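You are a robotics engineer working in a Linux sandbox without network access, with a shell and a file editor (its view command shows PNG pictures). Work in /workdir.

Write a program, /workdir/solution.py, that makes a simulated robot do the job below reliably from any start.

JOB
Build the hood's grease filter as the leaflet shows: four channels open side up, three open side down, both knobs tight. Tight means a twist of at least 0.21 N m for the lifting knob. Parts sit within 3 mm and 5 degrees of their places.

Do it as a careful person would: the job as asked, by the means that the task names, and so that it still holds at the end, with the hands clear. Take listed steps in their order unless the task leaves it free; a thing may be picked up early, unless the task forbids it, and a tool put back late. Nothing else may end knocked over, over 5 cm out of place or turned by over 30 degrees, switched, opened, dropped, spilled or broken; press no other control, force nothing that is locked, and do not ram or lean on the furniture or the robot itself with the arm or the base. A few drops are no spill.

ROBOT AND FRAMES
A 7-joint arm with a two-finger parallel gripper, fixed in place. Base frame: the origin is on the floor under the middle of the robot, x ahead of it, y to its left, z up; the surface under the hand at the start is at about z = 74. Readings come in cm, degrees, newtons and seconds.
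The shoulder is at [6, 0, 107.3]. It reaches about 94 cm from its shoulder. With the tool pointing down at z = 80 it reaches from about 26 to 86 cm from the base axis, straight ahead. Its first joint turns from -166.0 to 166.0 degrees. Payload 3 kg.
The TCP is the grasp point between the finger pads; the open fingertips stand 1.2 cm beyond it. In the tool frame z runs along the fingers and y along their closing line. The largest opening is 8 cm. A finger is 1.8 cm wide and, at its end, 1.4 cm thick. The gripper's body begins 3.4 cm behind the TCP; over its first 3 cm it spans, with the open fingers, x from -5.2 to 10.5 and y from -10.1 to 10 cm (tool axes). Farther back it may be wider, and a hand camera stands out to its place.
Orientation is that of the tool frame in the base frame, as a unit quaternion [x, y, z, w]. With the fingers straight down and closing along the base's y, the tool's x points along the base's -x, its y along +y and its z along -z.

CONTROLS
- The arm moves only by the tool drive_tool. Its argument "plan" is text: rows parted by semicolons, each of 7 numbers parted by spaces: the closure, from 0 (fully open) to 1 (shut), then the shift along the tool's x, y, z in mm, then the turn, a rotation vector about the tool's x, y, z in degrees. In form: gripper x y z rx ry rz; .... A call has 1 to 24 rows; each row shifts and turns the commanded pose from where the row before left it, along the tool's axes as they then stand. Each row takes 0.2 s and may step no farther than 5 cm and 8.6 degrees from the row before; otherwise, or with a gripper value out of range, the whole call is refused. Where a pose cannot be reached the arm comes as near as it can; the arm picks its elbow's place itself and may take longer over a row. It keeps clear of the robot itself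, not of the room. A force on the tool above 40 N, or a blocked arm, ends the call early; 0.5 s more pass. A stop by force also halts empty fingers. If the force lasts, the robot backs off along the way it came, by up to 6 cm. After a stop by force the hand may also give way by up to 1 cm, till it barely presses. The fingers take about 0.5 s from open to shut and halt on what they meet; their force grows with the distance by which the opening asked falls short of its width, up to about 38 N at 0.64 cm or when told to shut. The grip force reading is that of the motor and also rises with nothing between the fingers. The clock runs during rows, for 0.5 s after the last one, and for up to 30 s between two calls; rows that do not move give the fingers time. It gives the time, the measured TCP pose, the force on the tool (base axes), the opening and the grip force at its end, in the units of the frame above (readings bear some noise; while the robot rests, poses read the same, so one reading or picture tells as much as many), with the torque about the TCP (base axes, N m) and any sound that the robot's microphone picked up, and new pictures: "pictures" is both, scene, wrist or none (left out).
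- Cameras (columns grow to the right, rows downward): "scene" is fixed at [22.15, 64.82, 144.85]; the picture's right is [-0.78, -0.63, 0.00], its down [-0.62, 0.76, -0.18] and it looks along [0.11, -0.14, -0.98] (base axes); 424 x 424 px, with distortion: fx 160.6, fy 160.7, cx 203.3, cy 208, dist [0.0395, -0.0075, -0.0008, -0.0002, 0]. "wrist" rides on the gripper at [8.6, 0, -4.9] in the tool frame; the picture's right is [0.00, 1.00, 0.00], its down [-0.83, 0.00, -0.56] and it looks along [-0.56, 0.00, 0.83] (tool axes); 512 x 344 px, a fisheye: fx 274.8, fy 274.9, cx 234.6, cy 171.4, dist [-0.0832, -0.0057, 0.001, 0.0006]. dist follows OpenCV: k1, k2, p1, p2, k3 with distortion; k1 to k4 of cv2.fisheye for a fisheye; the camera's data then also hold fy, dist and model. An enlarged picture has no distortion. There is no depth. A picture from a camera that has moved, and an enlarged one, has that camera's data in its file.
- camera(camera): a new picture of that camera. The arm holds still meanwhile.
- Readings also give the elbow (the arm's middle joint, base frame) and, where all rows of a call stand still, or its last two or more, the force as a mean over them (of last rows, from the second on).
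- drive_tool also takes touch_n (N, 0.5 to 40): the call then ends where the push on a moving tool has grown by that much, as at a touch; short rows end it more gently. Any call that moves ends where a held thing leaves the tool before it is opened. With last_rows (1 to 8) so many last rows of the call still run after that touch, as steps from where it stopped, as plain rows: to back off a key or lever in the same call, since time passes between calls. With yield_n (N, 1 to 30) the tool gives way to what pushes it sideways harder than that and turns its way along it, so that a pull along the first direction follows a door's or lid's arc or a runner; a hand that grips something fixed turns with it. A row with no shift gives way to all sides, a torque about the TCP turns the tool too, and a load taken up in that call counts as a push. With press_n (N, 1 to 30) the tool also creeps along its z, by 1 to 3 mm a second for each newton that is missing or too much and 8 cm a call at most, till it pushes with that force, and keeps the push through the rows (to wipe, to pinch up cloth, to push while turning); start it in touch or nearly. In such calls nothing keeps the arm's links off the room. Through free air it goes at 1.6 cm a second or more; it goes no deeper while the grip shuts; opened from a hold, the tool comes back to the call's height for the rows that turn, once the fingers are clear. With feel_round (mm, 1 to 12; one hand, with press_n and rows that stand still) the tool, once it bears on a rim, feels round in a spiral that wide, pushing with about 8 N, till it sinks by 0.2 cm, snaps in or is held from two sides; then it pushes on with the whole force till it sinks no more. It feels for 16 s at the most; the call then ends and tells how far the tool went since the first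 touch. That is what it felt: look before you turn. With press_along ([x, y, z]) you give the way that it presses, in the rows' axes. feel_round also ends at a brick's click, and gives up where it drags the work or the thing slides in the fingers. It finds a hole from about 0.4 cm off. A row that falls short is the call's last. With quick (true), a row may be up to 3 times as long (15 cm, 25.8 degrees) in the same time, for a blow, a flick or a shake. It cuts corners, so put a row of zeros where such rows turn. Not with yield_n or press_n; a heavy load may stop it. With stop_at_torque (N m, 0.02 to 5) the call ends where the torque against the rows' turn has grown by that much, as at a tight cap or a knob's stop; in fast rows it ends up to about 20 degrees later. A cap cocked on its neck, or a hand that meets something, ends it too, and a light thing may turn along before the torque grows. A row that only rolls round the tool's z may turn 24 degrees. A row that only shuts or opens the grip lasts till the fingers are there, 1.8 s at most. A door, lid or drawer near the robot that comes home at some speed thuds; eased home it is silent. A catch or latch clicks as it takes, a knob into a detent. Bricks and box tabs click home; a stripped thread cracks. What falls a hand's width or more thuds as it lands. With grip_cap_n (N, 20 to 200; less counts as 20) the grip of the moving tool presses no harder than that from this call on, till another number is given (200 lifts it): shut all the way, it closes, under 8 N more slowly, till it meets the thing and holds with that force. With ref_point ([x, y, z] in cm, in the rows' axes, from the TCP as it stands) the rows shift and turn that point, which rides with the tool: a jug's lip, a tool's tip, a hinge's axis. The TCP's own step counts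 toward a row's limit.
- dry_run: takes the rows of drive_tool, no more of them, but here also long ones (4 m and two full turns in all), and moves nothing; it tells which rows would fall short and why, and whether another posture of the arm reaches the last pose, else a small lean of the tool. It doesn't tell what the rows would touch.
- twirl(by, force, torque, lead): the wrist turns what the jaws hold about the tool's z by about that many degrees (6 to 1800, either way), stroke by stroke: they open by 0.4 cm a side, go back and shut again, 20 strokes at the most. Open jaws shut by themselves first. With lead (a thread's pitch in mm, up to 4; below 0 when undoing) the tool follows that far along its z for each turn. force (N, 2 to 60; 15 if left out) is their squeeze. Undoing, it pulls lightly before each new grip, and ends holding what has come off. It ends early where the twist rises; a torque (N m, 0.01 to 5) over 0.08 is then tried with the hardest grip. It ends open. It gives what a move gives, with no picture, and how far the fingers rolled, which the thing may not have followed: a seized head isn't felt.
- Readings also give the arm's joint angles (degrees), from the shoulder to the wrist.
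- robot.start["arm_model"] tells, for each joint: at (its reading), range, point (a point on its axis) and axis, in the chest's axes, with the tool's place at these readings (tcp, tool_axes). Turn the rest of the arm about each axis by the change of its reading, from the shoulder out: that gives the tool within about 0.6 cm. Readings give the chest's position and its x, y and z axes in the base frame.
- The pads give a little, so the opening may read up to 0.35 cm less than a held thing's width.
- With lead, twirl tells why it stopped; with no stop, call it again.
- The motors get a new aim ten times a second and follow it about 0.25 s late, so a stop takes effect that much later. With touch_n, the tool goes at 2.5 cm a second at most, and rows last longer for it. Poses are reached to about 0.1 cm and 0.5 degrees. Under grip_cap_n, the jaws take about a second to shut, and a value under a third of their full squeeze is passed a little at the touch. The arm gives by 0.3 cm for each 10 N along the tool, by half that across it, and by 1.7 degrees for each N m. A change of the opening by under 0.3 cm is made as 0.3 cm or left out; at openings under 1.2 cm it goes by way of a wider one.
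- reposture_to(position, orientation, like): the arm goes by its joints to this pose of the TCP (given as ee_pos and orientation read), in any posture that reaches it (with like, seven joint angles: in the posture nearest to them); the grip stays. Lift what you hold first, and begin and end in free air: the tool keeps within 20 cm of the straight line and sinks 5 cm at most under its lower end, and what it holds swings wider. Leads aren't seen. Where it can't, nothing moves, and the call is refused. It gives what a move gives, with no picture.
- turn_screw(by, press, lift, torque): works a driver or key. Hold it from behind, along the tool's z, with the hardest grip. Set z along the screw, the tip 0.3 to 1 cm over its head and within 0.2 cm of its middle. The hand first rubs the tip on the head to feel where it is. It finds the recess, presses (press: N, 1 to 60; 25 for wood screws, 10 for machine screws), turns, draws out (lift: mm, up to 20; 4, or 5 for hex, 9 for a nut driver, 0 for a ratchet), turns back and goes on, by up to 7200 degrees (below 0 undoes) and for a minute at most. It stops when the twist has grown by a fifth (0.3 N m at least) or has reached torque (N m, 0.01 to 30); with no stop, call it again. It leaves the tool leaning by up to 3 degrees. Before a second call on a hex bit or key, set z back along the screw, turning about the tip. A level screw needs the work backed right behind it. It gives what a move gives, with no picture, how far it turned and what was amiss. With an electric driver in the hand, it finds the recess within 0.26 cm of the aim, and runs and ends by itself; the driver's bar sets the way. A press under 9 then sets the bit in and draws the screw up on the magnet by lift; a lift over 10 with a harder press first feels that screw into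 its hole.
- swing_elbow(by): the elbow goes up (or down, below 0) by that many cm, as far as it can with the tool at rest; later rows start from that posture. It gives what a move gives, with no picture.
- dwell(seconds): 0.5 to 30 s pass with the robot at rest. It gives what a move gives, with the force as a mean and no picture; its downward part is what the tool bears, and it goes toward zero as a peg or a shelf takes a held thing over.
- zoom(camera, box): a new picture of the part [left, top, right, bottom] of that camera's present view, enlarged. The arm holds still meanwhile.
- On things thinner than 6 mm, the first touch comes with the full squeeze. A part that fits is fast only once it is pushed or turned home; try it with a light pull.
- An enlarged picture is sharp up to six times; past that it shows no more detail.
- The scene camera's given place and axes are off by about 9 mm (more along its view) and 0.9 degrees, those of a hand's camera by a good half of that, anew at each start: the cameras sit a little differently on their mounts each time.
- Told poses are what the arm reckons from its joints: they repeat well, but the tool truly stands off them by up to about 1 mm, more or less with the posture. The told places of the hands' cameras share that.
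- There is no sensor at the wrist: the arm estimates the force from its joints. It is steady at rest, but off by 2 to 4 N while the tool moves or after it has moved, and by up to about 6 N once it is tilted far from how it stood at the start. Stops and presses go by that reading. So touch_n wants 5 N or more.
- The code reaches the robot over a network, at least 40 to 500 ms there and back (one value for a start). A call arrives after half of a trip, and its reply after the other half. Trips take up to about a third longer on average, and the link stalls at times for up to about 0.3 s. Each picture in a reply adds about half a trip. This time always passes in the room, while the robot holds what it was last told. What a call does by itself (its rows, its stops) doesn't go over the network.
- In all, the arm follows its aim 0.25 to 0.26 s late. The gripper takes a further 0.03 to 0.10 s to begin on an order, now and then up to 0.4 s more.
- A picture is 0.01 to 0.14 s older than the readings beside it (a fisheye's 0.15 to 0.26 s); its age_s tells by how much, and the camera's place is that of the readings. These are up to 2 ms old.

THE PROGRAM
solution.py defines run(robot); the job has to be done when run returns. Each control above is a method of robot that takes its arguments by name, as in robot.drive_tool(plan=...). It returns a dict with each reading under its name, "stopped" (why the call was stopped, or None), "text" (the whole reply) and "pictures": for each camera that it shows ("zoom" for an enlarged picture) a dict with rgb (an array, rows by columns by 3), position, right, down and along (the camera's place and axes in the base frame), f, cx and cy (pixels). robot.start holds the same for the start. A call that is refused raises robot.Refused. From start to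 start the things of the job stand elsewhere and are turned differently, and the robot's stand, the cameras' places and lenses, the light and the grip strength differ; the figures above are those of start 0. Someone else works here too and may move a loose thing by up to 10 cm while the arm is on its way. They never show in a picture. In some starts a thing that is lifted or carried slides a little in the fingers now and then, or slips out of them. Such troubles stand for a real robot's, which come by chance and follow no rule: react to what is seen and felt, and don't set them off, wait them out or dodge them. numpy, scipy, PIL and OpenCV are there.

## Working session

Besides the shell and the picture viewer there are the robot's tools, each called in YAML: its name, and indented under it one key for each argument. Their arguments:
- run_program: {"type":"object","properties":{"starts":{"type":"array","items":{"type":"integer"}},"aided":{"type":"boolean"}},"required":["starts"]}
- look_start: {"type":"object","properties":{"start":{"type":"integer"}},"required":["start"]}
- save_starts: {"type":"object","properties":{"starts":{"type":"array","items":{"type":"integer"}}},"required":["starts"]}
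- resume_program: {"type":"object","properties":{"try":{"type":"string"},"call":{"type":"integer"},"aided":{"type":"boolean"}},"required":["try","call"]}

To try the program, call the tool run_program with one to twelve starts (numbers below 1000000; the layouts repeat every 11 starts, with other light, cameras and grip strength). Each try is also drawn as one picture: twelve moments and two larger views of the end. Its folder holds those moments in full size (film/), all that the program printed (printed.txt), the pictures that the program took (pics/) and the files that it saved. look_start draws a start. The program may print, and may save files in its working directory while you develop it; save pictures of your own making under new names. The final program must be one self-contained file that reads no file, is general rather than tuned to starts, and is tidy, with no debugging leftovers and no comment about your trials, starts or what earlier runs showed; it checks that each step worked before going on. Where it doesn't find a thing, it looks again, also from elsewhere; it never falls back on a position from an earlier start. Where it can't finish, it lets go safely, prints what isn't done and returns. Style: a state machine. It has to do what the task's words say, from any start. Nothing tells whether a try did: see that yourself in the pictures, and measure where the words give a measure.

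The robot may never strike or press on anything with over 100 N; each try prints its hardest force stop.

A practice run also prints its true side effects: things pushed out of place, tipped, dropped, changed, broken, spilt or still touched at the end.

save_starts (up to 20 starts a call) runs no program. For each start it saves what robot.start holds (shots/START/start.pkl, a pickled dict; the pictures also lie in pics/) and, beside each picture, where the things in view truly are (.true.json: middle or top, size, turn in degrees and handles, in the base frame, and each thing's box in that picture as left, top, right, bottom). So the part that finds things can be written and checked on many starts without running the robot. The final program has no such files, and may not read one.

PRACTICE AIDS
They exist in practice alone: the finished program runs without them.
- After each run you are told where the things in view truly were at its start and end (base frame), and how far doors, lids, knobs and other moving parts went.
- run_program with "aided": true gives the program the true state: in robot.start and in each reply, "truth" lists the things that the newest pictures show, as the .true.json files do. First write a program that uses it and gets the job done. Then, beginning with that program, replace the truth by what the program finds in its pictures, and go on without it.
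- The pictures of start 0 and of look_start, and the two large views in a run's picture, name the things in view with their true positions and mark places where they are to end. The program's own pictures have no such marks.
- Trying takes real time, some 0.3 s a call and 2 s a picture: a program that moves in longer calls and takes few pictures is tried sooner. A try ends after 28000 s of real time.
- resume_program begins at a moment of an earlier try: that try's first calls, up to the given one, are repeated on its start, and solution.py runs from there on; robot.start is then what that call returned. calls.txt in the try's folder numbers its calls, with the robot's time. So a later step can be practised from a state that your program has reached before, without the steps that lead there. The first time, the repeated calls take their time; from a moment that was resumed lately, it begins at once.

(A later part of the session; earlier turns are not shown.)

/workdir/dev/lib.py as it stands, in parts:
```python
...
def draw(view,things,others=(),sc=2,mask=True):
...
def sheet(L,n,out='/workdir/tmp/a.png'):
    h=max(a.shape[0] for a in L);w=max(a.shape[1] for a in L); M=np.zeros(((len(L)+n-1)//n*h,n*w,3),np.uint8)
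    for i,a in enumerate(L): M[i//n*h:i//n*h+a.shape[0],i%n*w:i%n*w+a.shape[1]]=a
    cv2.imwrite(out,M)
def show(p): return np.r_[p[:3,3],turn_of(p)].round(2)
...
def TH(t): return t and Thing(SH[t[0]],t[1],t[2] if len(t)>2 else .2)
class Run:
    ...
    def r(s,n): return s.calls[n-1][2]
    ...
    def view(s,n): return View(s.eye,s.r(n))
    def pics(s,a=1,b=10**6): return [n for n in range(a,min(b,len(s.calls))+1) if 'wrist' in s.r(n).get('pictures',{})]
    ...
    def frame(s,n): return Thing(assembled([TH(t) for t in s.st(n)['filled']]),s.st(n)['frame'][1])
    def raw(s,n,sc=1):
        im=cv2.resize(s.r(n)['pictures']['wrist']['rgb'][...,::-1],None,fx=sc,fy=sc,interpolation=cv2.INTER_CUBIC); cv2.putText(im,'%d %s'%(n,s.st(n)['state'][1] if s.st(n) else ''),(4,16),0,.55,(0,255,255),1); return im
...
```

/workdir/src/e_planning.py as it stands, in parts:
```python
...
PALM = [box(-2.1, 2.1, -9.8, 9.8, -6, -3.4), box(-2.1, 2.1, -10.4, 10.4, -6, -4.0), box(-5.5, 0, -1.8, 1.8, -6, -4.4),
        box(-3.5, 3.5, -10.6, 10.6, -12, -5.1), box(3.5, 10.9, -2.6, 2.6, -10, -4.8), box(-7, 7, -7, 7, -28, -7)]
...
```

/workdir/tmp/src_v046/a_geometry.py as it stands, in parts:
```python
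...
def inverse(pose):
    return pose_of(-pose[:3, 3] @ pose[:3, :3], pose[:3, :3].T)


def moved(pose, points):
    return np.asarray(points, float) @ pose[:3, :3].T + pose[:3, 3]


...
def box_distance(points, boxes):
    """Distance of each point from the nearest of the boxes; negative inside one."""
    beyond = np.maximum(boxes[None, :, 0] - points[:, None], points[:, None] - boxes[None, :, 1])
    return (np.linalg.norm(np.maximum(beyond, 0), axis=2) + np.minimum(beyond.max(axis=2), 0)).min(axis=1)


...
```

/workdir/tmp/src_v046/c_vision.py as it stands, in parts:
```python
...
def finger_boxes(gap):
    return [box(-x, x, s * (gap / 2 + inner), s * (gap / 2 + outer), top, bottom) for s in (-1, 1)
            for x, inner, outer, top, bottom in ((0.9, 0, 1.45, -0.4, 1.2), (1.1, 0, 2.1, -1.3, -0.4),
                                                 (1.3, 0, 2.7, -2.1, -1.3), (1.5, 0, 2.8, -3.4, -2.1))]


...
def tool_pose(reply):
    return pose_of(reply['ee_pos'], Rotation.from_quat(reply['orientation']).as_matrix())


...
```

```bash
cd /workdir; for n in 12 16 19; do echo "=== $n"; grep -E "DROP|SETBACK|LOST|found|stray|truth|rescue|reached|park|PUSHED|MOVED|STOP|draw|SOUND" runs/051_start$n/log.txt | cut -c1-210 | tail -n 62; done
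```

```text
=== 12
321 found channel (open side down) [46.90 30.01 74.80 9.51 -26.43 -139.28] [16.27 -7.13 0.80 16.39 -17.88 -94.68] 0.15 6
321 truth
321 rescue [44.49 29.01 76.61 181.62 21.55 -0.18] [2.50 0.00 1.95 180.00 0.00 0.00] 5.00 -0.06
325 reached d[0.07 -0.06 -4.32 -0.00 0.03 -0.03] [1.30 -3.60 0.60]
325 rescue grip 4.95 [1.30 -3.60 0.60]
327 SETBACK The fingers missed the channel (open side down).
343 stray down)0.13 down)0.13 down)0.13 down)0.13 down)0.13
343 found channel (open side down) [46.93 30.01 74.82 9.60 -26.60 -139.31] [16.30 -7.11 0.82 16.52 -17.98 -94.72] 0.13 6
343 truth
343 rescue [46.48 30.57 76.63 181.51 21.69 -0.21] [0.00 0.00 1.95 180.00 0.00 0.00] 5.00 -0.05
347 reached d[-0.03 0.03 -3.79 -0.10 -0.06 -0.06] [1.90 -2.40 -1.00]
347 rescue grip 4.99 [1.90 -2.40 -1.00]
349 SETBACK The fingers missed the channel (open side down).
365 stray down)0.15 down)0.15 down)0.15 down)0.15 down)0.15
365 found channel (open side down) [46.93 30.02 74.79 9.55 -26.41 -139.31] [16.29 -7.10 0.79 16.42 -17.86 -94.71] 0.15 6
365 truth
365 rescue [42.57 27.46 76.58 181.69 21.55 -0.22] [5.00 0.00 1.95 180.00 0.00 0.00] 5.00 -0.09
369 reached d[-0.02 0.06 -5.17 0.11 0.05 -0.32] [1.50 -0.90 -0.80]
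369 rescue grip 4.99 [1.50 -0.90 -0.80]
371 SETBACK The fingers missed the channel (open side down).
387 stray down)0.13 down)0.13 down)0.12 down)0.12 down)0.12
387 found channel (open side down) [46.93 30.03 74.84 9.58 -26.49 -139.30] [16.29 -7.10 0.84 16.47 -17.90 -94.70] 0.13 6
387 truth
387 rescue [48.43 32.14 76.67 181.45 21.61 -0.22] [-2.50 0.00 1.95 180.00 0.00 0.00] 5.00 -0.01
391 reached d[-0.03 0.12 -3.03 -0.13 -0.08 -0.03] [1.60 0.30 0.00]
391 rescue grip 4.99 [1.60 0.30 0.00]
393 SETBACK The fingers missed the channel (open side down).
409 stray down)0.13 down)0.12 down)0.12 down)0.12 down)0.12
409 found channel (open side down) [46.92 30.02 74.80 9.68 -26.44 -139.39] [16.28 -7.11 0.80 16.53 -17.83 -94.79] 0.13 6
409 truth
409 rescue [44.51 29.02 76.60 181.50 21.59 -0.32] [2.50 0.00 1.95 180.00 0.00 0.00] 5.00 -0.07
413 reached d[0.05 0.04 -4.38 -0.12 -0.04 -0.24] [-0.30 -1.00 0.40]
413 rescue grip 4.99 [-0.30 -1.00 0.40]
415 SETBACK The fingers missed the channel (open side down).
431 stray down)0.15 down)0.14 down)0.14 down)0.14 down)0.14
431 found channel (open side down) [47.01 30.03 74.86 7.29 -27.03 -137.88] [16.34 -7.04 0.86 14.85 -19.14 -93.27] 0.15 6
431 truth
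431 rescue [46.59 30.62 76.68 183.02 21.52 1.86] [0.00 0.00 1.95 180.00 0.00 0.00] 5.00 -0.02
435 reached d[0.02 0.08 -3.79 -0.24 -0.02 -0.18] [-0.10 -1.90 0.40]
435 rescue grip 4.99 [-0.10 -1.90 0.40]
437 SETBACK The fingers missed the channel (open side down).
453 stray down)0.14 down)0.14 down)0.14 down)0.14 down)0.14
453 found channel (open side down) [46.94 30.02 74.87 9.07 -26.69 -138.95] [16.30 -7.09 0.87 16.13 -18.25 -94.35] 0.14 6
453 truth
453 rescue [50.39 33.72 76.66 181.72 21.65 0.27] [-5.00 0.00 1.95 180.00 0.00 0.00] 5.00 -0.02
457 reached d[0.01 0.07 -3.79 -0.04 0.14 -0.10] [0.40 -0.90 -1.10]
457 rescue grip 4.99 [0.40 -0.90 -1.10]
459 SETBACK The fingers missed the channel (open side down).
475 stray down)0.14 down)0.13 down)0.13 down)0.13 down)0.13
475 found channel (open side down) [46.96 29.99 74.86 7.34 -27.26 -137.81] [16.34 -7.10 0.86 14.97 -19.31 -93.22] 0.14 6
475 truth
475 rescue [42.78 27.28 76.51 183.51 21.71 1.89] [5.00 0.00 1.60 180.00 0.00 0.00] 5.00 -0.19
479 reached d[0.04 0.02 -5.24 -0.01 -0.13 -0.05] [1.40 -1.90 0.20]
479 rescue grip 4.99 [1.40 -1.90 0.20]
481 SETBACK The fingers missed the channel (open side down).
495 stray down)0.15 down)0.15 down)0.15 down)0.15 down)0.15
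495 found channel (open side down) [46.90 30.00 74.83 9.58 -26.91 -139.23] [16.28 -7.13 0.83 16.61 -18.24 -94.66] 0.15 6
495 truth
495 rescue [48.40 32.13 76.65 181.44 21.91 -0.11] [-2.50 0.00 1.95 180.00 0.00 0.00] 5.00 -0.04
500 reached d[-0.02 0.07 -3.07 0.04 -0.12 0.09] [0.80 -0.70 0.00]
500 rescue grip 4.99 [0.80 -0.70 0.00]
502 SETBACK The fingers missed the channel (open side down).
=== 16
28 DROP channel (open side up) [13.74 -6.31 8.42 -0.23 -0.10 -84.26]
30 LOST [33.94 22.74 83.98 74.96 -163.40 0.36] [15.79 -7.71 9.98 132.96 -121.15 0.47] None
30 SETBACK The channel (open side up) slipped out of the fingers.
39 stray side)0.31 side)0.31 side)0.15 e up)0.12 e up)0.05
39 found channel (on its side) [34.30 24.44 74.06 -0.18 0.60 -135.13] [14.83 -6.27 0.06 -0.35 0.42 -89.10] 0.31 6
39 truth
39 rescue [33.98 24.76 78.16 183.36 23.51 -0.05] [0.00 0.00 4.20 180.00 0.00 0.00] 3.78 0.16
43 reached d[0.05 -0.06 -1.31 0.04 0.17 0.03] [0.40 1.30 0.10]
43 rescue grip 3.78 [0.40 1.30 0.10]
45 SETBACK The fingers missed the channel (on its side).
51 SETBACK The channel (open side up) is not where it was.
64 stray side)0.31 side)0.31 side)0.31 side)0.31 side)0.17
64 found channel (on its side) [34.29 24.45 74.05 -0.33 0.88 -135.14] [14.80 -6.27 0.05 -0.56 0.59 -89.11] 0.31 6
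64 truth
64 rescue [35.75 26.52 78.16 183.13 23.26 -0.03] [-2.50 0.00 4.20 180.00 0.00 0.00] 3.78 0.19
71 reached d[0.04 0.05 -0.22 -0.04 0.02 0.09] [-0.50 2.70 -0.20]
72 rescue grip 2.16 [0.50 2.20 0.60]
75 park [45.48 17.94 74.00 -0.00 -0.00 -120.00]
77 parked d[-0.04 -1.17 -2.58 0.20 -0.05 -0.27] 0.00
77 LOST [47.55 19.68 80.98 -82.56 142.20 -31.84] [27.44 -0.04 6.98 -126.84 95.05 -21.33] stopped in row 11: the force on the tool changed by as much as was asked; the commanded pose now lies on the row's line, 
77 SETBACK The channel (open side up) slipped out of the fingers.
85 stray e up)0.42 e up)0.42 e up)0.42 e up)0.41 e up)0.33
85 found channel (open side up) [52.67 13.73 74.13 -0.01 0.25 -128.38] [35.28 -0.49 0.13 -0.10 0.20 -82.35] 0.42 6
85 truth ('filter frame', [39.0, 29.4, 78.3], 4, -30.0) ('baffle channel', [38.6, 20.6, 74.8], 180, 149.0) ('baffle channel', [55.5, 8.1, 74.8], 180, 132.0) ('baffle channel', [7.9, 54.1, 74.8], 180, 132.0)
95 SETBACK The frame is not where it was.
100 FRAME MOVED 0.18
111 STOP drive_tool stopped in row 8: it sank and bears again, or is held from two sides; the commanded pose is now the measured one
112 SETBACK The channel (open side up) did not go in.
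132 STOP drive_tool stopped in row 8: it sank and bears again, or is held from two sides; the commanded pose is now the measured one
133 SETBACK The channel (open side up) did not go in.
135 park [21.99 41.37 74.00 0.00 0.00 30.00]
139 parked d[0.05 -0.00 -0.02 0.21 0.77 -0.09] 0.20
171 STOP drive_tool stopped in row 8: it sank and bears again, or is held from two sides; the commanded pose is now the measured one
172 SETBACK The channel (open side up) did not go in.
186 STOP drive_tool stopped in row 8: it sank and bears again, or is held from two sides; the commanded pose is now the measured one
187 SETBACK The channel (open side up) did not go in.
199 STOP drive_tool stopped in row 8: it sank and bears again, or is held from two sides; the commanded pose is now the measured one
200 SETBACK The channel (open side up) did not go in.
202 park [24.93 50.15 74.00 0.00 0.00 30.00]
206 parked d[0.05 -0.11 -0.07 0.17 0.63 -0.22] 0.20
228 STOP drive_tool stopped in row 8: it sank and bears again, or is held from two sides; the commanded pose is now the measured one
231 SETBACK The channel (open side up) did not go in.
244 STOP drive_tool stopped in row 8: it sank and bears again, or is held from two sides; the commanded pose is now the measured one
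245 SETBACK The channel (open side up) did not go in.
247 park [68.98 29.65 74.00 0.00 0.00 150.00]
250 parked d[-0.04 -0.03 0.07 -0.05 0.25 -0.09] 0.22
=== 19
28 DROP channel (open side up) [-8.63 -11.16 8.31 -0.07 0.13 -120.99]
30 LOST [40.51 -5.32 83.89 94.85 -152.98 -0.00] [-8.06 -13.95 9.89 89.18 -156.35 -0.00] None
30 SETBACK The channel (open side up) slipped out of the fingers.
36 stray e up)0.32 e up)0.32 e up)0.32 e up)0.21 e up)0.18
36 found channel (open side up) [41.00 -8.68 76.53 9.61 15.31 -113.96] [-7.82 -17.34 2.53 10.30 15.14 -118.12] 0.32 5
36 truth
36 rescue [39.24 -8.32 78.29 259.31 -6.49 -13.76] [0.00 -1.94 1.60 180.00 0.00 0.00] 1.45 1.01
39 reached d[0.05 -0.02 0.04 0.36 -0.29 0.16] [0.20 -0.80 0.60]
40 rescue grip 0.21 [0.20 -0.80 0.40]
43 park [31.81 -14.19 74.00 0.00 0.00 90.00]
46 parked d[-0.05 -0.00 0.05 -0.16 0.00 -0.00] 0.21
88 SETBACK The fingers missed the channel (open side up).
94 stray e up)0.41 e up)0.41 e up)0.41 e up)0.29 e up)0.26
94 found channel (open side up) [31.86 -14.38 74.11 -0.30 -0.70 90.05] [-17.44 -22.33 0.11 -0.32 -0.68 85.75] 0.41 2
94 truth
101 SETBACK The fingers missed the channel (open side up).
107 stray e up)0.41 e up)0.41 e up)0.41 e up)0.41 e up)0.26
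107 found channel (open side up) [31.88 -14.36 74.19 -0.79 -0.56 90.19] [-17.43 -22.31 0.19 -0.80 -0.53 85.88] 0.41 2
107 truth
114 SETBACK The fingers missed the channel (open side up).
120 stray e up)0.41 e up)0.41 e up)0.41 e up)0.40 e up)0.21
120 found channel (open side up) [31.88 -14.46 74.13 -0.54 -0.45 90.03] [-17.43 -22.42 0.13 -0.55 -0.42 85.73] 0.41 2
120 truth
127 SETBACK The fingers missed the channel (open side up).
133 stray e up)0.41 e up)0.41 e up)0.41 e up)0.41 e up)0.39
133 found channel (open side up) [31.76 -14.42 74.01 1.02 0.57 90.12] [-17.54 -22.36 0.01 1.03 0.52 85.81] 0.41 2
133 truth
148 SETBACK The fingers missed the channel (open side up).
154 stray e up)0.41 e up)0.41 e up)0.41 e up)0.41 e up)0.41
154 found channel (open side up) [31.84 -14.32 74.17 -1.52 -1.65 90.21] [-17.46 -22.27 0.17 -1.57 -1.58 85.91] 0.41 2
154 truth
161 SETBACK The fingers missed the channel (open side up).
167 stray e up)0.41 e up)0.41 e up)0.41 e up)0.41 e up)0.22
167 found channel (open side up) [31.80 -14.46 74.05 0.24 -0.23 89.82] [-17.51 -22.41 0.05 0.23 -0.24 85.51] 0.41 2
167 truth
174 SETBACK The fingers missed the channel (open side up).
180 stray e up)0.42 e up)0.42 e up)0.42 e up)0.23 e up)0.17
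180 found channel (open side up) [31.84 -14.47 74.11 -0.27 -0.43 90.01] [-17.47 -22.41 0.11 -0.28 -0.42 85.71] 0.42 2
180 truth
195 SETBACK The fingers missed the channel (open side up).
201 stray e up)0.41 e up)0.41 e up)0.40 e up)0.35 e up)0.25
201 found channel (open side up) [31.87 -14.44 74.14 -0.87 -0.76 90.02] [-17.44 -22.39 0.14 -0.89 -0.72 85.71] 0.41 2
201 truth
209 SETBACK The fingers missed the channel (open side up).
215 stray e up)0.41 e up)0.41 e up)0.41 e up)0.27 e up)0.23
215 found channel (open side up) [31.68 -14.29 73.87 1.67 0.03 89.47] [-17.62 -22.23 -0.13 1.66 -0.03 85.17] 0.41 2
215 truth
222 SETBACK The fingers missed the channel (open side up).
228 stray e up)0.41 e up)0.41 e up)0.41 e up)0.41 e up)0.24
228 found channel (open side up) [31.79 -14.40 74.05 0.31 -0.11 89.78] [-17.51 -22.35 0.05 0.30 -0.12 85.48] 0.41 2
228 truth
235 SETBACK The fingers missed the channel (open side up).
241 stray e up)0.41 e up)0.40 e up)0.40 e up)0.40 e up)0.24
241 found channel (open side up) [31.72 -14.32 73.96 1.41 0.38 89.63] [-17.58 -22.26 -0.04 1.41 0.32 85.33] 0.41 2
241 truth
248 SETBACK The fingers missed the channel (open side up).
254 stray e up)0.41 e up)0.41 e up)0.41 e up)0.41 e up)0.23
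254 found channel (open side up) [31.68 -14.35 73.85 1.24 -0.32 89.47] [-17.62 -22.29 -0.15 1.21 -0.36 85.17] 0.41 2
254 truth
261 SETBACK The fingers missed the channel (open side up).
```

```bash
cd /workdir; sed -n '/^88 /,$p' runs/051_start19/log.txt | sed -n 1,24p | cut -c1-200; grep -B12 -m1 "^88 SETBACK" runs/051_start19/log.txt | cut -c1-200; grep -E "DROP|SETBACK|LOST|found|rescue|reached|park|PUSHED|MOVED" runs/051_start12/log.txt | cut -c1-200| sed -n 1,40p; python3 - <<'E'
exec(open('/workdir/dev/lib.py').read())
L=[]
R=Run('051_start12'); L+=[R.raw(n) for n in R.pics(314,321)[-6:]]
R=Run('051_start16'); L+=[R.raw(n) for n in R.pics(56,64)[-4:]]+[R.raw(n) for n in R.pics(65,85)[:4]]
R=Run('051_start19'); L+=[R.raw(n) for n in R.pics(76,101)[:6]]
sheet(L,4)
E
```

```text
88 SETBACK The fingers missed the channel (open side up).
90 == SEARCH 1
90 untwist [17.10 -17.70 -67.00 172.30 -48.60 21.90 -92.70]
94 stray e up)0.41 e up)0.41 e up)0.41 e up)0.29 e up)0.26
94 found channel (open side up) [31.86 -14.38 74.11 -0.30 -0.70 90.05] [-17.44 -22.33 0.11 -0.32 -0.68 85.75] 0.41 2
94 truth
94 == CHOOSE 1
94 == PICK 1
95 again channel (open side up) d[-0.03 0.08 0.00 0.00 0.00 0.10] 0.45
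97 REACH out of reach, approached as far as the arm can: row 10 (row 10: the arm would meet the robot's body; short by 0.4 cm and 0.0 degrees)
97 again channel (open side up) d[0.06 0.01 0.00 0.00 0.00 0.28] 0.43
100 gripped 0.00 34.00 d[0.00 0.03 -5.27 0.16 -0.32 0.11]
101 SETBACK The fingers missed the channel (open side up).
103 == SEARCH 1
103 untwist [18.20 -17.80 -68.60 172.30 -49.70 21.60 -92.00]
107 stray e up)0.41 e up)0.41 e up)0.41 e up)0.41 e up)0.26
107 found channel (open side up) [31.88 -14.36 74.19 -0.79 -0.56 90.19] [-17.43 -22.31 0.19 -0.80 -0.53 85.88] 0.41 2
107 truth
107 == CHOOSE 1
107 == PICK 1
108 again channel (open side up) d[-0.04 0.11 0.00 0.00 0.00 0.08] 0.44
110 REACH out of reach, approached as far as the arm can: row 10 (row 10: the arm would meet the robot's body; short by 0.3 cm and 0.0 degrees)
110 again channel (open side up) d[0.01 0.01 0.00 0.00 0.00 -0.35] 0.43
113 gripped 0.00 31.40 d[-0.03 0.08 -5.31 0.24 0.08 -0.48]
62 frame d[0.05 0.01 0.00 0.00 0.00 0.11] [0.76]
62 == INSERT 0
74 inserted channel (open side up) [-9.00 0.00 0.30] 0.08 0.12 d[0.06 -0.06 -0.08 0.20 0.09 0.03] [-0.20 1.00 2.00]
75 == VERIFY 0
78 verify 2 d[-0.08 -0.02 0.08 -1.79 0.17 -0.05] 0.13 0.87
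78 == CHOOSE 1
78 == PICK 1
78 untwist [-29.40 -23.60 48.40 173.60 39.60 28.00 -113.80]
82 again channel (open side up) d[-0.19 0.07 0.00 0.00 0.00 0.34] 0.44
84 REACH out of reach, approached as far as the arm can: row 9 (row 9: the arm would meet the robot's body; short by 0.4 cm and 0.0 degrees)
84 again channel (open side up) d[0.02 -0.05 0.00 0.00 0.00 -0.25] 0.43
87 gripped 0.00 34.70 d[-0.00 0.03 -5.30 0.08 -0.08 -0.23]
88 SETBACK The fingers missed the channel (open side up).
32 DROP channel (open side up) [-19.60 -5.57 8.55 0.05 0.08 -65.25]
34 LOST [23.58 53.80 83.99 -101.23 148.70 0.00] [-16.91 -6.97 9.99 -151.35 97.24 0.07] None
34 SETBACK The channel (open side up) slipped out of the fingers.
40 found channel (open side up) [23.20 56.35 75.66 -0.31 0.75 -114.05] [-19.01 -5.47 1.66 -0.52 0.51 -67.98] 0.38 6
40 rescue [21.44 57.13 77.29 171.08 -0.67 -0.12] [0.00 -1.94 1.60 180.00 0.00 0.00] 1.45 0.39
47 reached d[0.02 0.00 0.07 -0.13 -0.12 -0.06] [0.10 0.20 -0.10]
48 rescue grip 0.20 [0.20 0.40 0.50]
51 park [4.87 72.60 74.00 0.00 0.00 30.00]
54 parked d[0.04 -0.04 -0.03 0.17 -0.19 0.20] 0.20
91 DROP channel (open side up) [-25.00 -5.20 8.44 -0.16 0.12 15.50]
93 LOST [20.32 58.19 83.93 173.52 -47.88 -0.36] [-22.21 -6.37 9.93 178.26 24.33 -0.33] None
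93 SETBACK The channel (open side up) slipped out of the fingers.
100 found channel (open side up) [19.28 60.98 75.69 -0.03 0.08 -30.71] [-24.95 -5.20 1.69 -0.06 0.06 15.68] 0.28 6
100 rescue [18.29 59.31 77.29 250.99 -0.05 -0.07] [0.00 -1.94 1.60 180.00 0.00 0.00] 1.45 0.39
107 reached d[0.01 -0.04 0.03 0.08 0.18 0.25] [0.00 -0.20 0.00]
108 rescue grip 0.20 [0.00 -0.10 0.10]
111 park [4.87 72.60 74.00 0.00 0.00 30.00]
114 parked d[-0.06 -0.05 -0.08 -0.11 -0.03 -0.02] 0.20
247 DROP channel (open side down) [17.32 -6.82 8.21 -0.18 -0.22 -92.52]
249 LOST [46.02 27.79 84.01 64.67 -167.61 -0.00] [17.24 -9.32 10.01 124.42 -129.64 0.21] None
249 SETBACK The channel (open side down) slipped out of the fingers.
255 found channel (open side down) [46.95 30.05 74.81 9.55 -26.46 -139.28] [16.29 -7.07 0.81 16.44 -17.89 -94.69] 0.12 6
255 rescue [46.50 30.60 76.62 181.54 21.58 -0.21] [0.00 0.00 1.95 180.00 0.00 0.00] 5.00 -0.05
259 reached d[0.06 0.06 -3.83 -0.25 -0.02 -0.02] [1.00 -1.00 -1.30]
259 rescue grip 4.99 [1.00 -1.00 -1.30]
261 SETBACK The fingers missed the channel (open side down).
277 found channel (open side down) [46.96 30.03 74.84 9.75 -26.58 -139.32] [16.31 -7.08 0.84 16.63 -17.92 -94.73] 0.14 6
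277 rescue [48.45 32.14 76.67 181.42 21.71 -0.33] [-2.50 0.00 1.95 180.00 0.00 0.00] 5.00 -0.01
281 reached d[-0.02 0.14 -3.08 -0.06 -0.19 -0.17] [0.40 -0.40 -2.10]
281 rescue grip 4.99 [0.40 -0.40 -2.10]
283 SETBACK The fingers missed the channel (open side down).
299 found channel (open side down) [46.98 30.05 74.87 8.86 -26.67 -138.81] [16.30 -7.05 0.87 15.96 -18.31 -94.21] 0.15 6
299 rescue [50.42 33.76 76.64 181.86 21.60 0.44] [-5.00 0.00 1.95 180.00 0.00 0.00] 5.00 -0.04
303 reached d[-0.00 -0.01 -3.79 -0.13 0.05 -0.19] [1.40 -2.10 -0.80]
303 rescue grip 4.99 [1.40 -2.10 -0.80]
305 SETBACK The fingers missed the channel (open side down).
321 found channel (open side down) [46.90 30.01 74.80 9.51 -26.43 -139.28] [16.27 -7.13 0.80 16.39 -17.88 -94.68] 0.15 6
321 rescue [44.49 29.01 76.61 181.62 21.55 -0.18] [2.50 0.00 1.95 180.00 0.00 0.00] 5.00 -0.06
325 reached d[0.07 -0.06 -4.32 -0.00 0.03 -0.03] [1.30 -3.60 0.60]
325 rescue grip 4.95 [1.30 -3.60 0.60]
```

View /workdir/tmp/a.png

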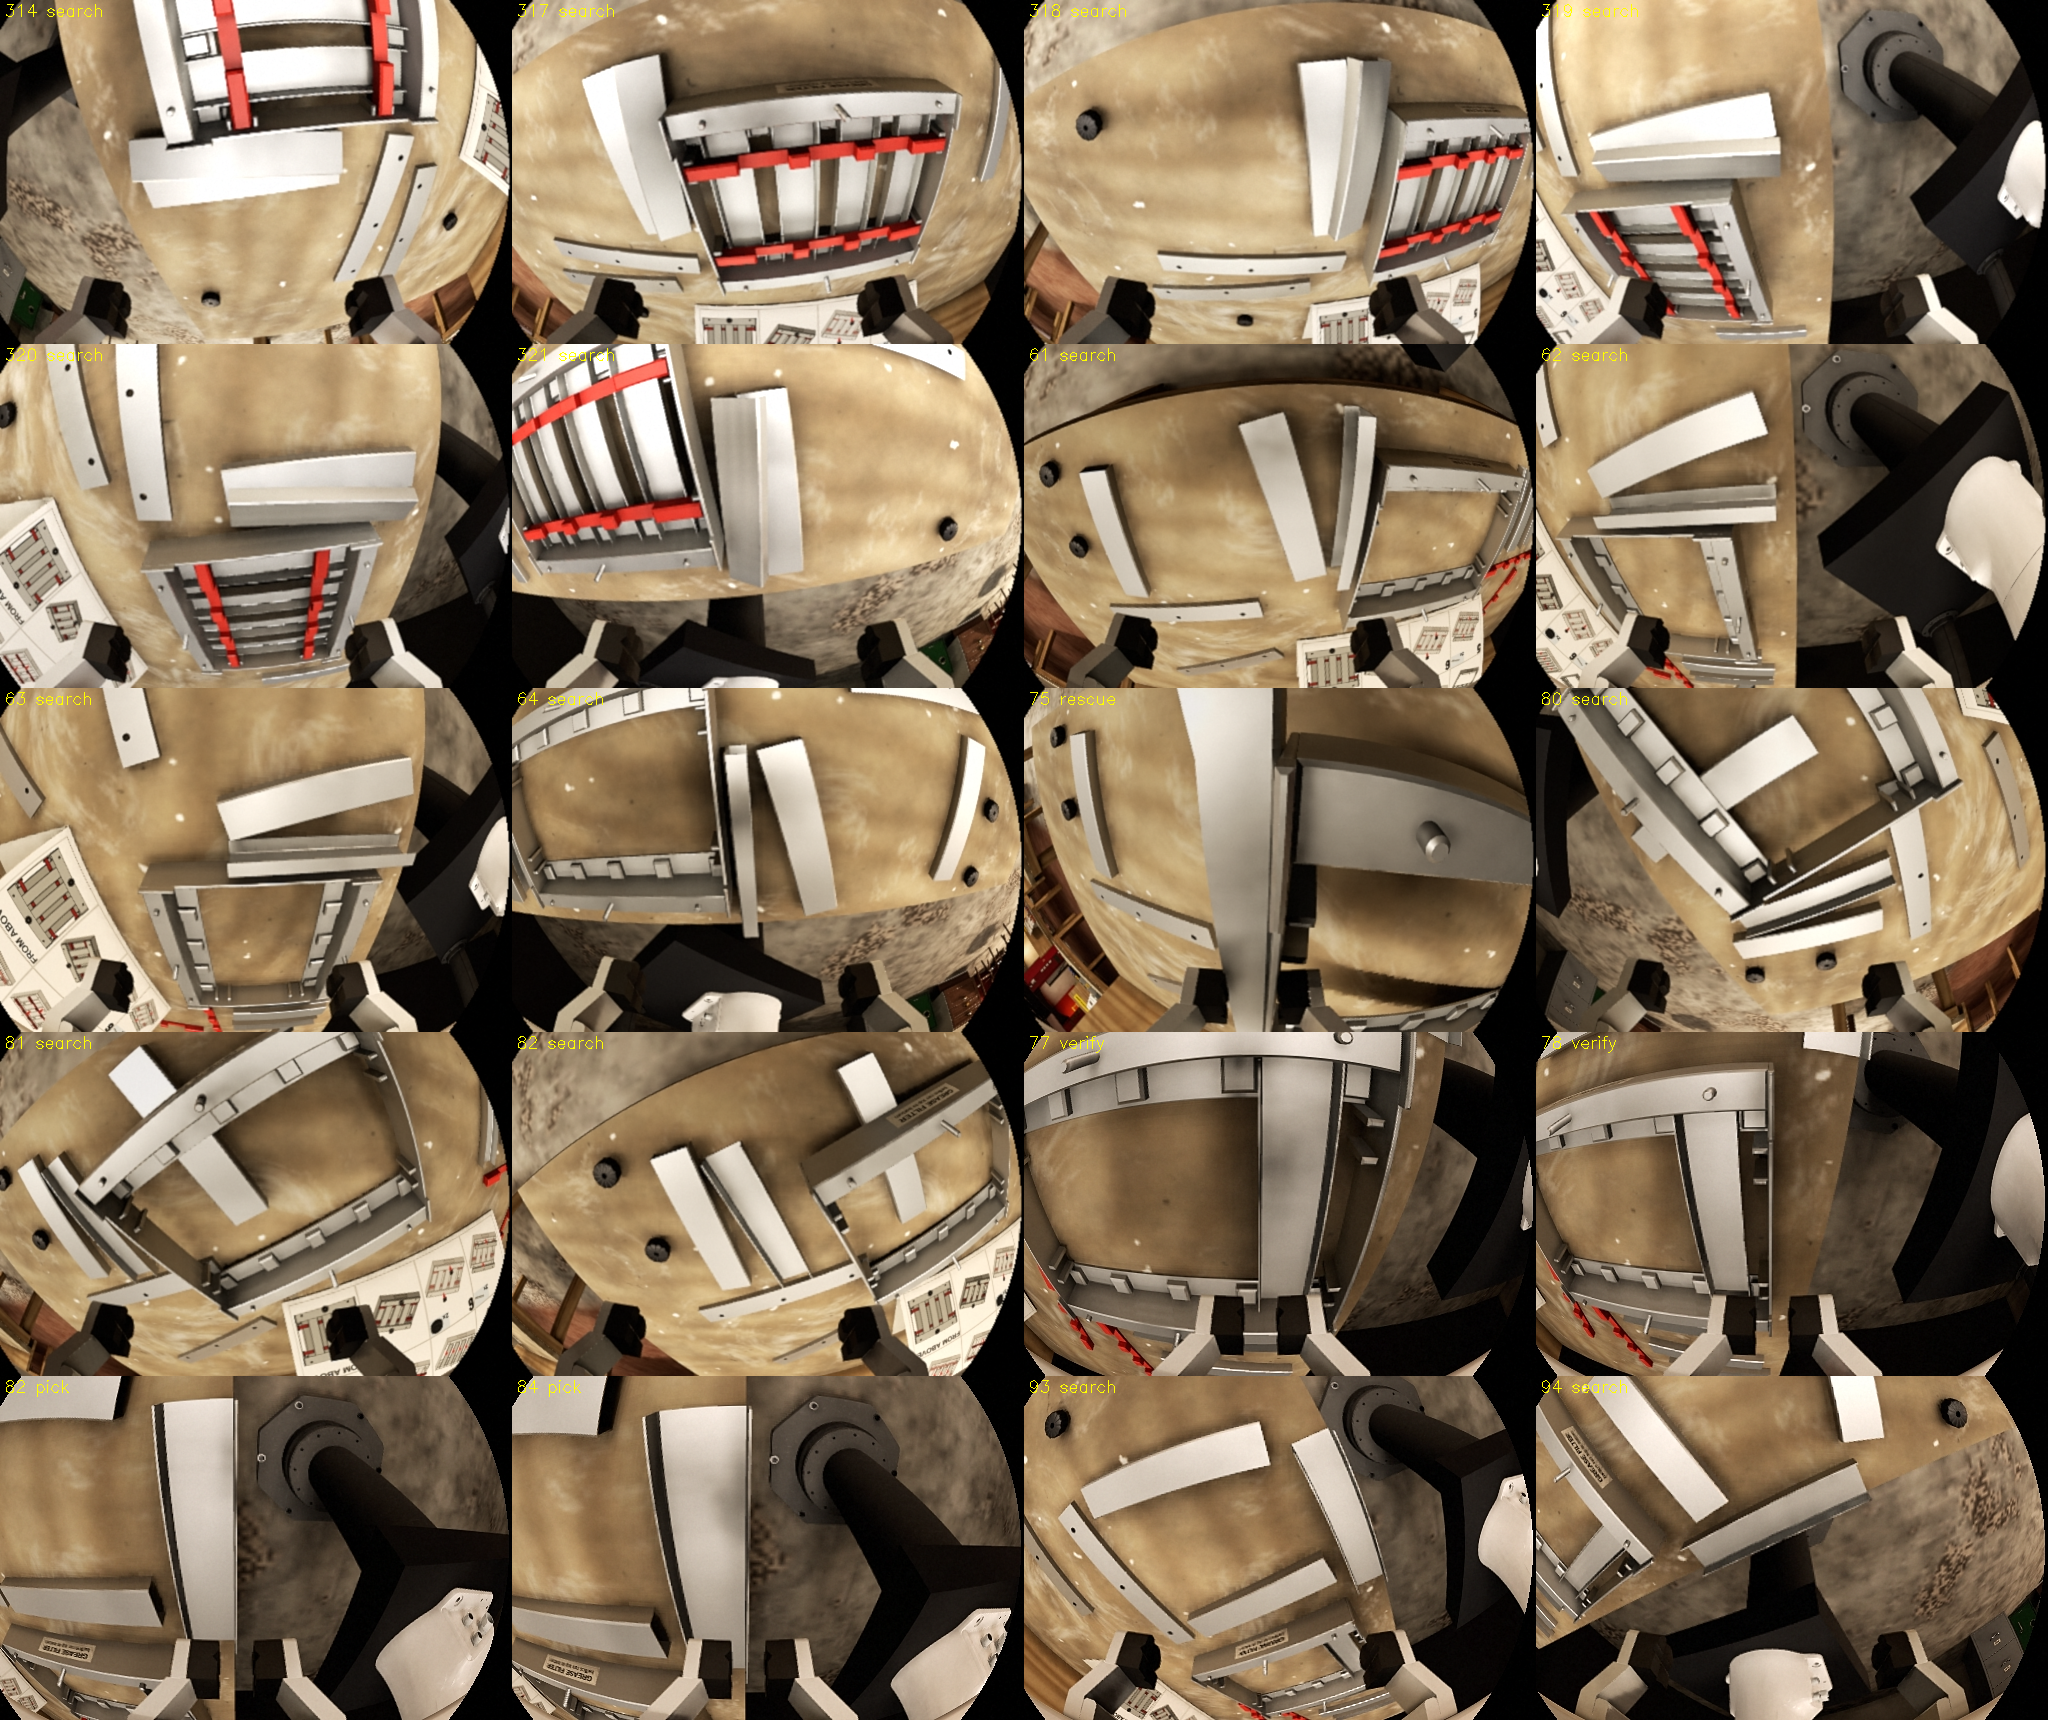

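```bash
cd /workdir; cat > tmp/e2.py <<'E'
exec(open('/workdir/dev/lib.py').read())
R=Run('051_start12')
for n in (259,281,303,325,369):
    st=R.st(n); tool=tool_pose(R.r(n)); fr=R.frame(n); T=[fr]+[TH(t) for t in st['loose']]+[TH(st['stray'])]
    print(n,'tool in frame',show(inverse(fr.pose)@tool),R.r(n)['stopped'][:60],R.r(n)['moment'],R.r(n)['wrist_force'],R.r(n)['joint angles'])
    boxes=np.array(finger_boxes(5.0)+PALM)
    for t in T:
        p=moved(inverse(tool)@t.pose,t.shape.tops); d=box_distance(p,boxes); k=d.argmin()
        if d[k]<1.5: print('   ',t.shape.name,d[k].round(2),'tool',p[k],'own',t.shape.tops[k])
for c in R.calls[250:256]:
    print([(t['name'],t.get('centre'),t.get('tilt'),t.get('yaw')) for t in c[2].get('truth',[]) if 'frame' in t['name'] or 'chann' in t['name']])
print(show(R.frame(256).pose))
st=R.st(257); T=[R.frame(257)]+[TH(t) for t in st['loose']]; p=TH(st['stray'])
sheet([draw(R.view(n),[p]+T[:1],T,sc=2,mask=False)[:,100:900] for n in R.pics(249,255)[-6:]],3)
E
python3 tmp/e2.py
```

```text
259 tool in frame [  14.11   -6.92    6.16 -109.85  121.81  -22.74] stopped in row 19: the force on the tool changed by as much  [0.25, 0.06, 0.14] [1.0, -1.0, -1.3] [90.1, 33.4, -43.8, 133.9, 3.3, 25.2, 8.8]
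    frame 0.17 tool [0.136 4.116 1.226] own [10.729 -6.7    3.52 ]
281 tool in frame [  14.59   -4.39    5.48 -109.69  121.4   -22.79] stopped in row 22: the force on the tool changed by as much  [0.07, 0.12, 0.01] [0.4, -0.4, -2.1] [83.9, 35.3, -39.2, 128.8, 0.0, 26.2, 10.8]
    frame 0.24 tool [1.112 2.38  1.155] own [12.7  -5.3   3.52]
303 tool in frame [  14.69   -1.83    6.17 -110.71  121.42  -23.57] stopped in row 19: the force on the tool changed by as much  [0.18, 0.12, 0.04] [1.4, -2.1, -0.8] [83.0, 37.6, -39.1, 123.2, 3.1, 30.5, 7.3]
    frame 0.02 tool [-0.266  2.549  1.219] own [12.8 -1.4  4.1]
325 tool in frame [  13.77   -9.48    6.65 -109.77  121.72  -23.03] stopped in row 17: the force on the tool changed by as much  [0.18, 0.04, 0.03] [1.3, -3.6, 0.6] [82.1, 25.5, -37.3, 138.6, -14.9, 24.6, 22.3]
    frame 0.13 tool [0.629 4.082 1.128] own [10.342 -9.75   4.1  ]
369 tool in frame [  13.11  -11.8     7.37 -109.99  121.42  -23.18] stopped in row 13: the force on the tool changed by as much  [0.12, 0.02, -0.06] [1.5, -0.9, -0.8] [80.3, 20.4, -35.5, 142.7, -23.9, 25.1, 29.5]
    frame 0.13 tool [-0.419  3.612  1.331] own [ 10.3 -11.1   4.8]
[]
[]
[]
[]
[]
[]
[ 40.56  46.61  74.     0.     0.   -45.45]
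```

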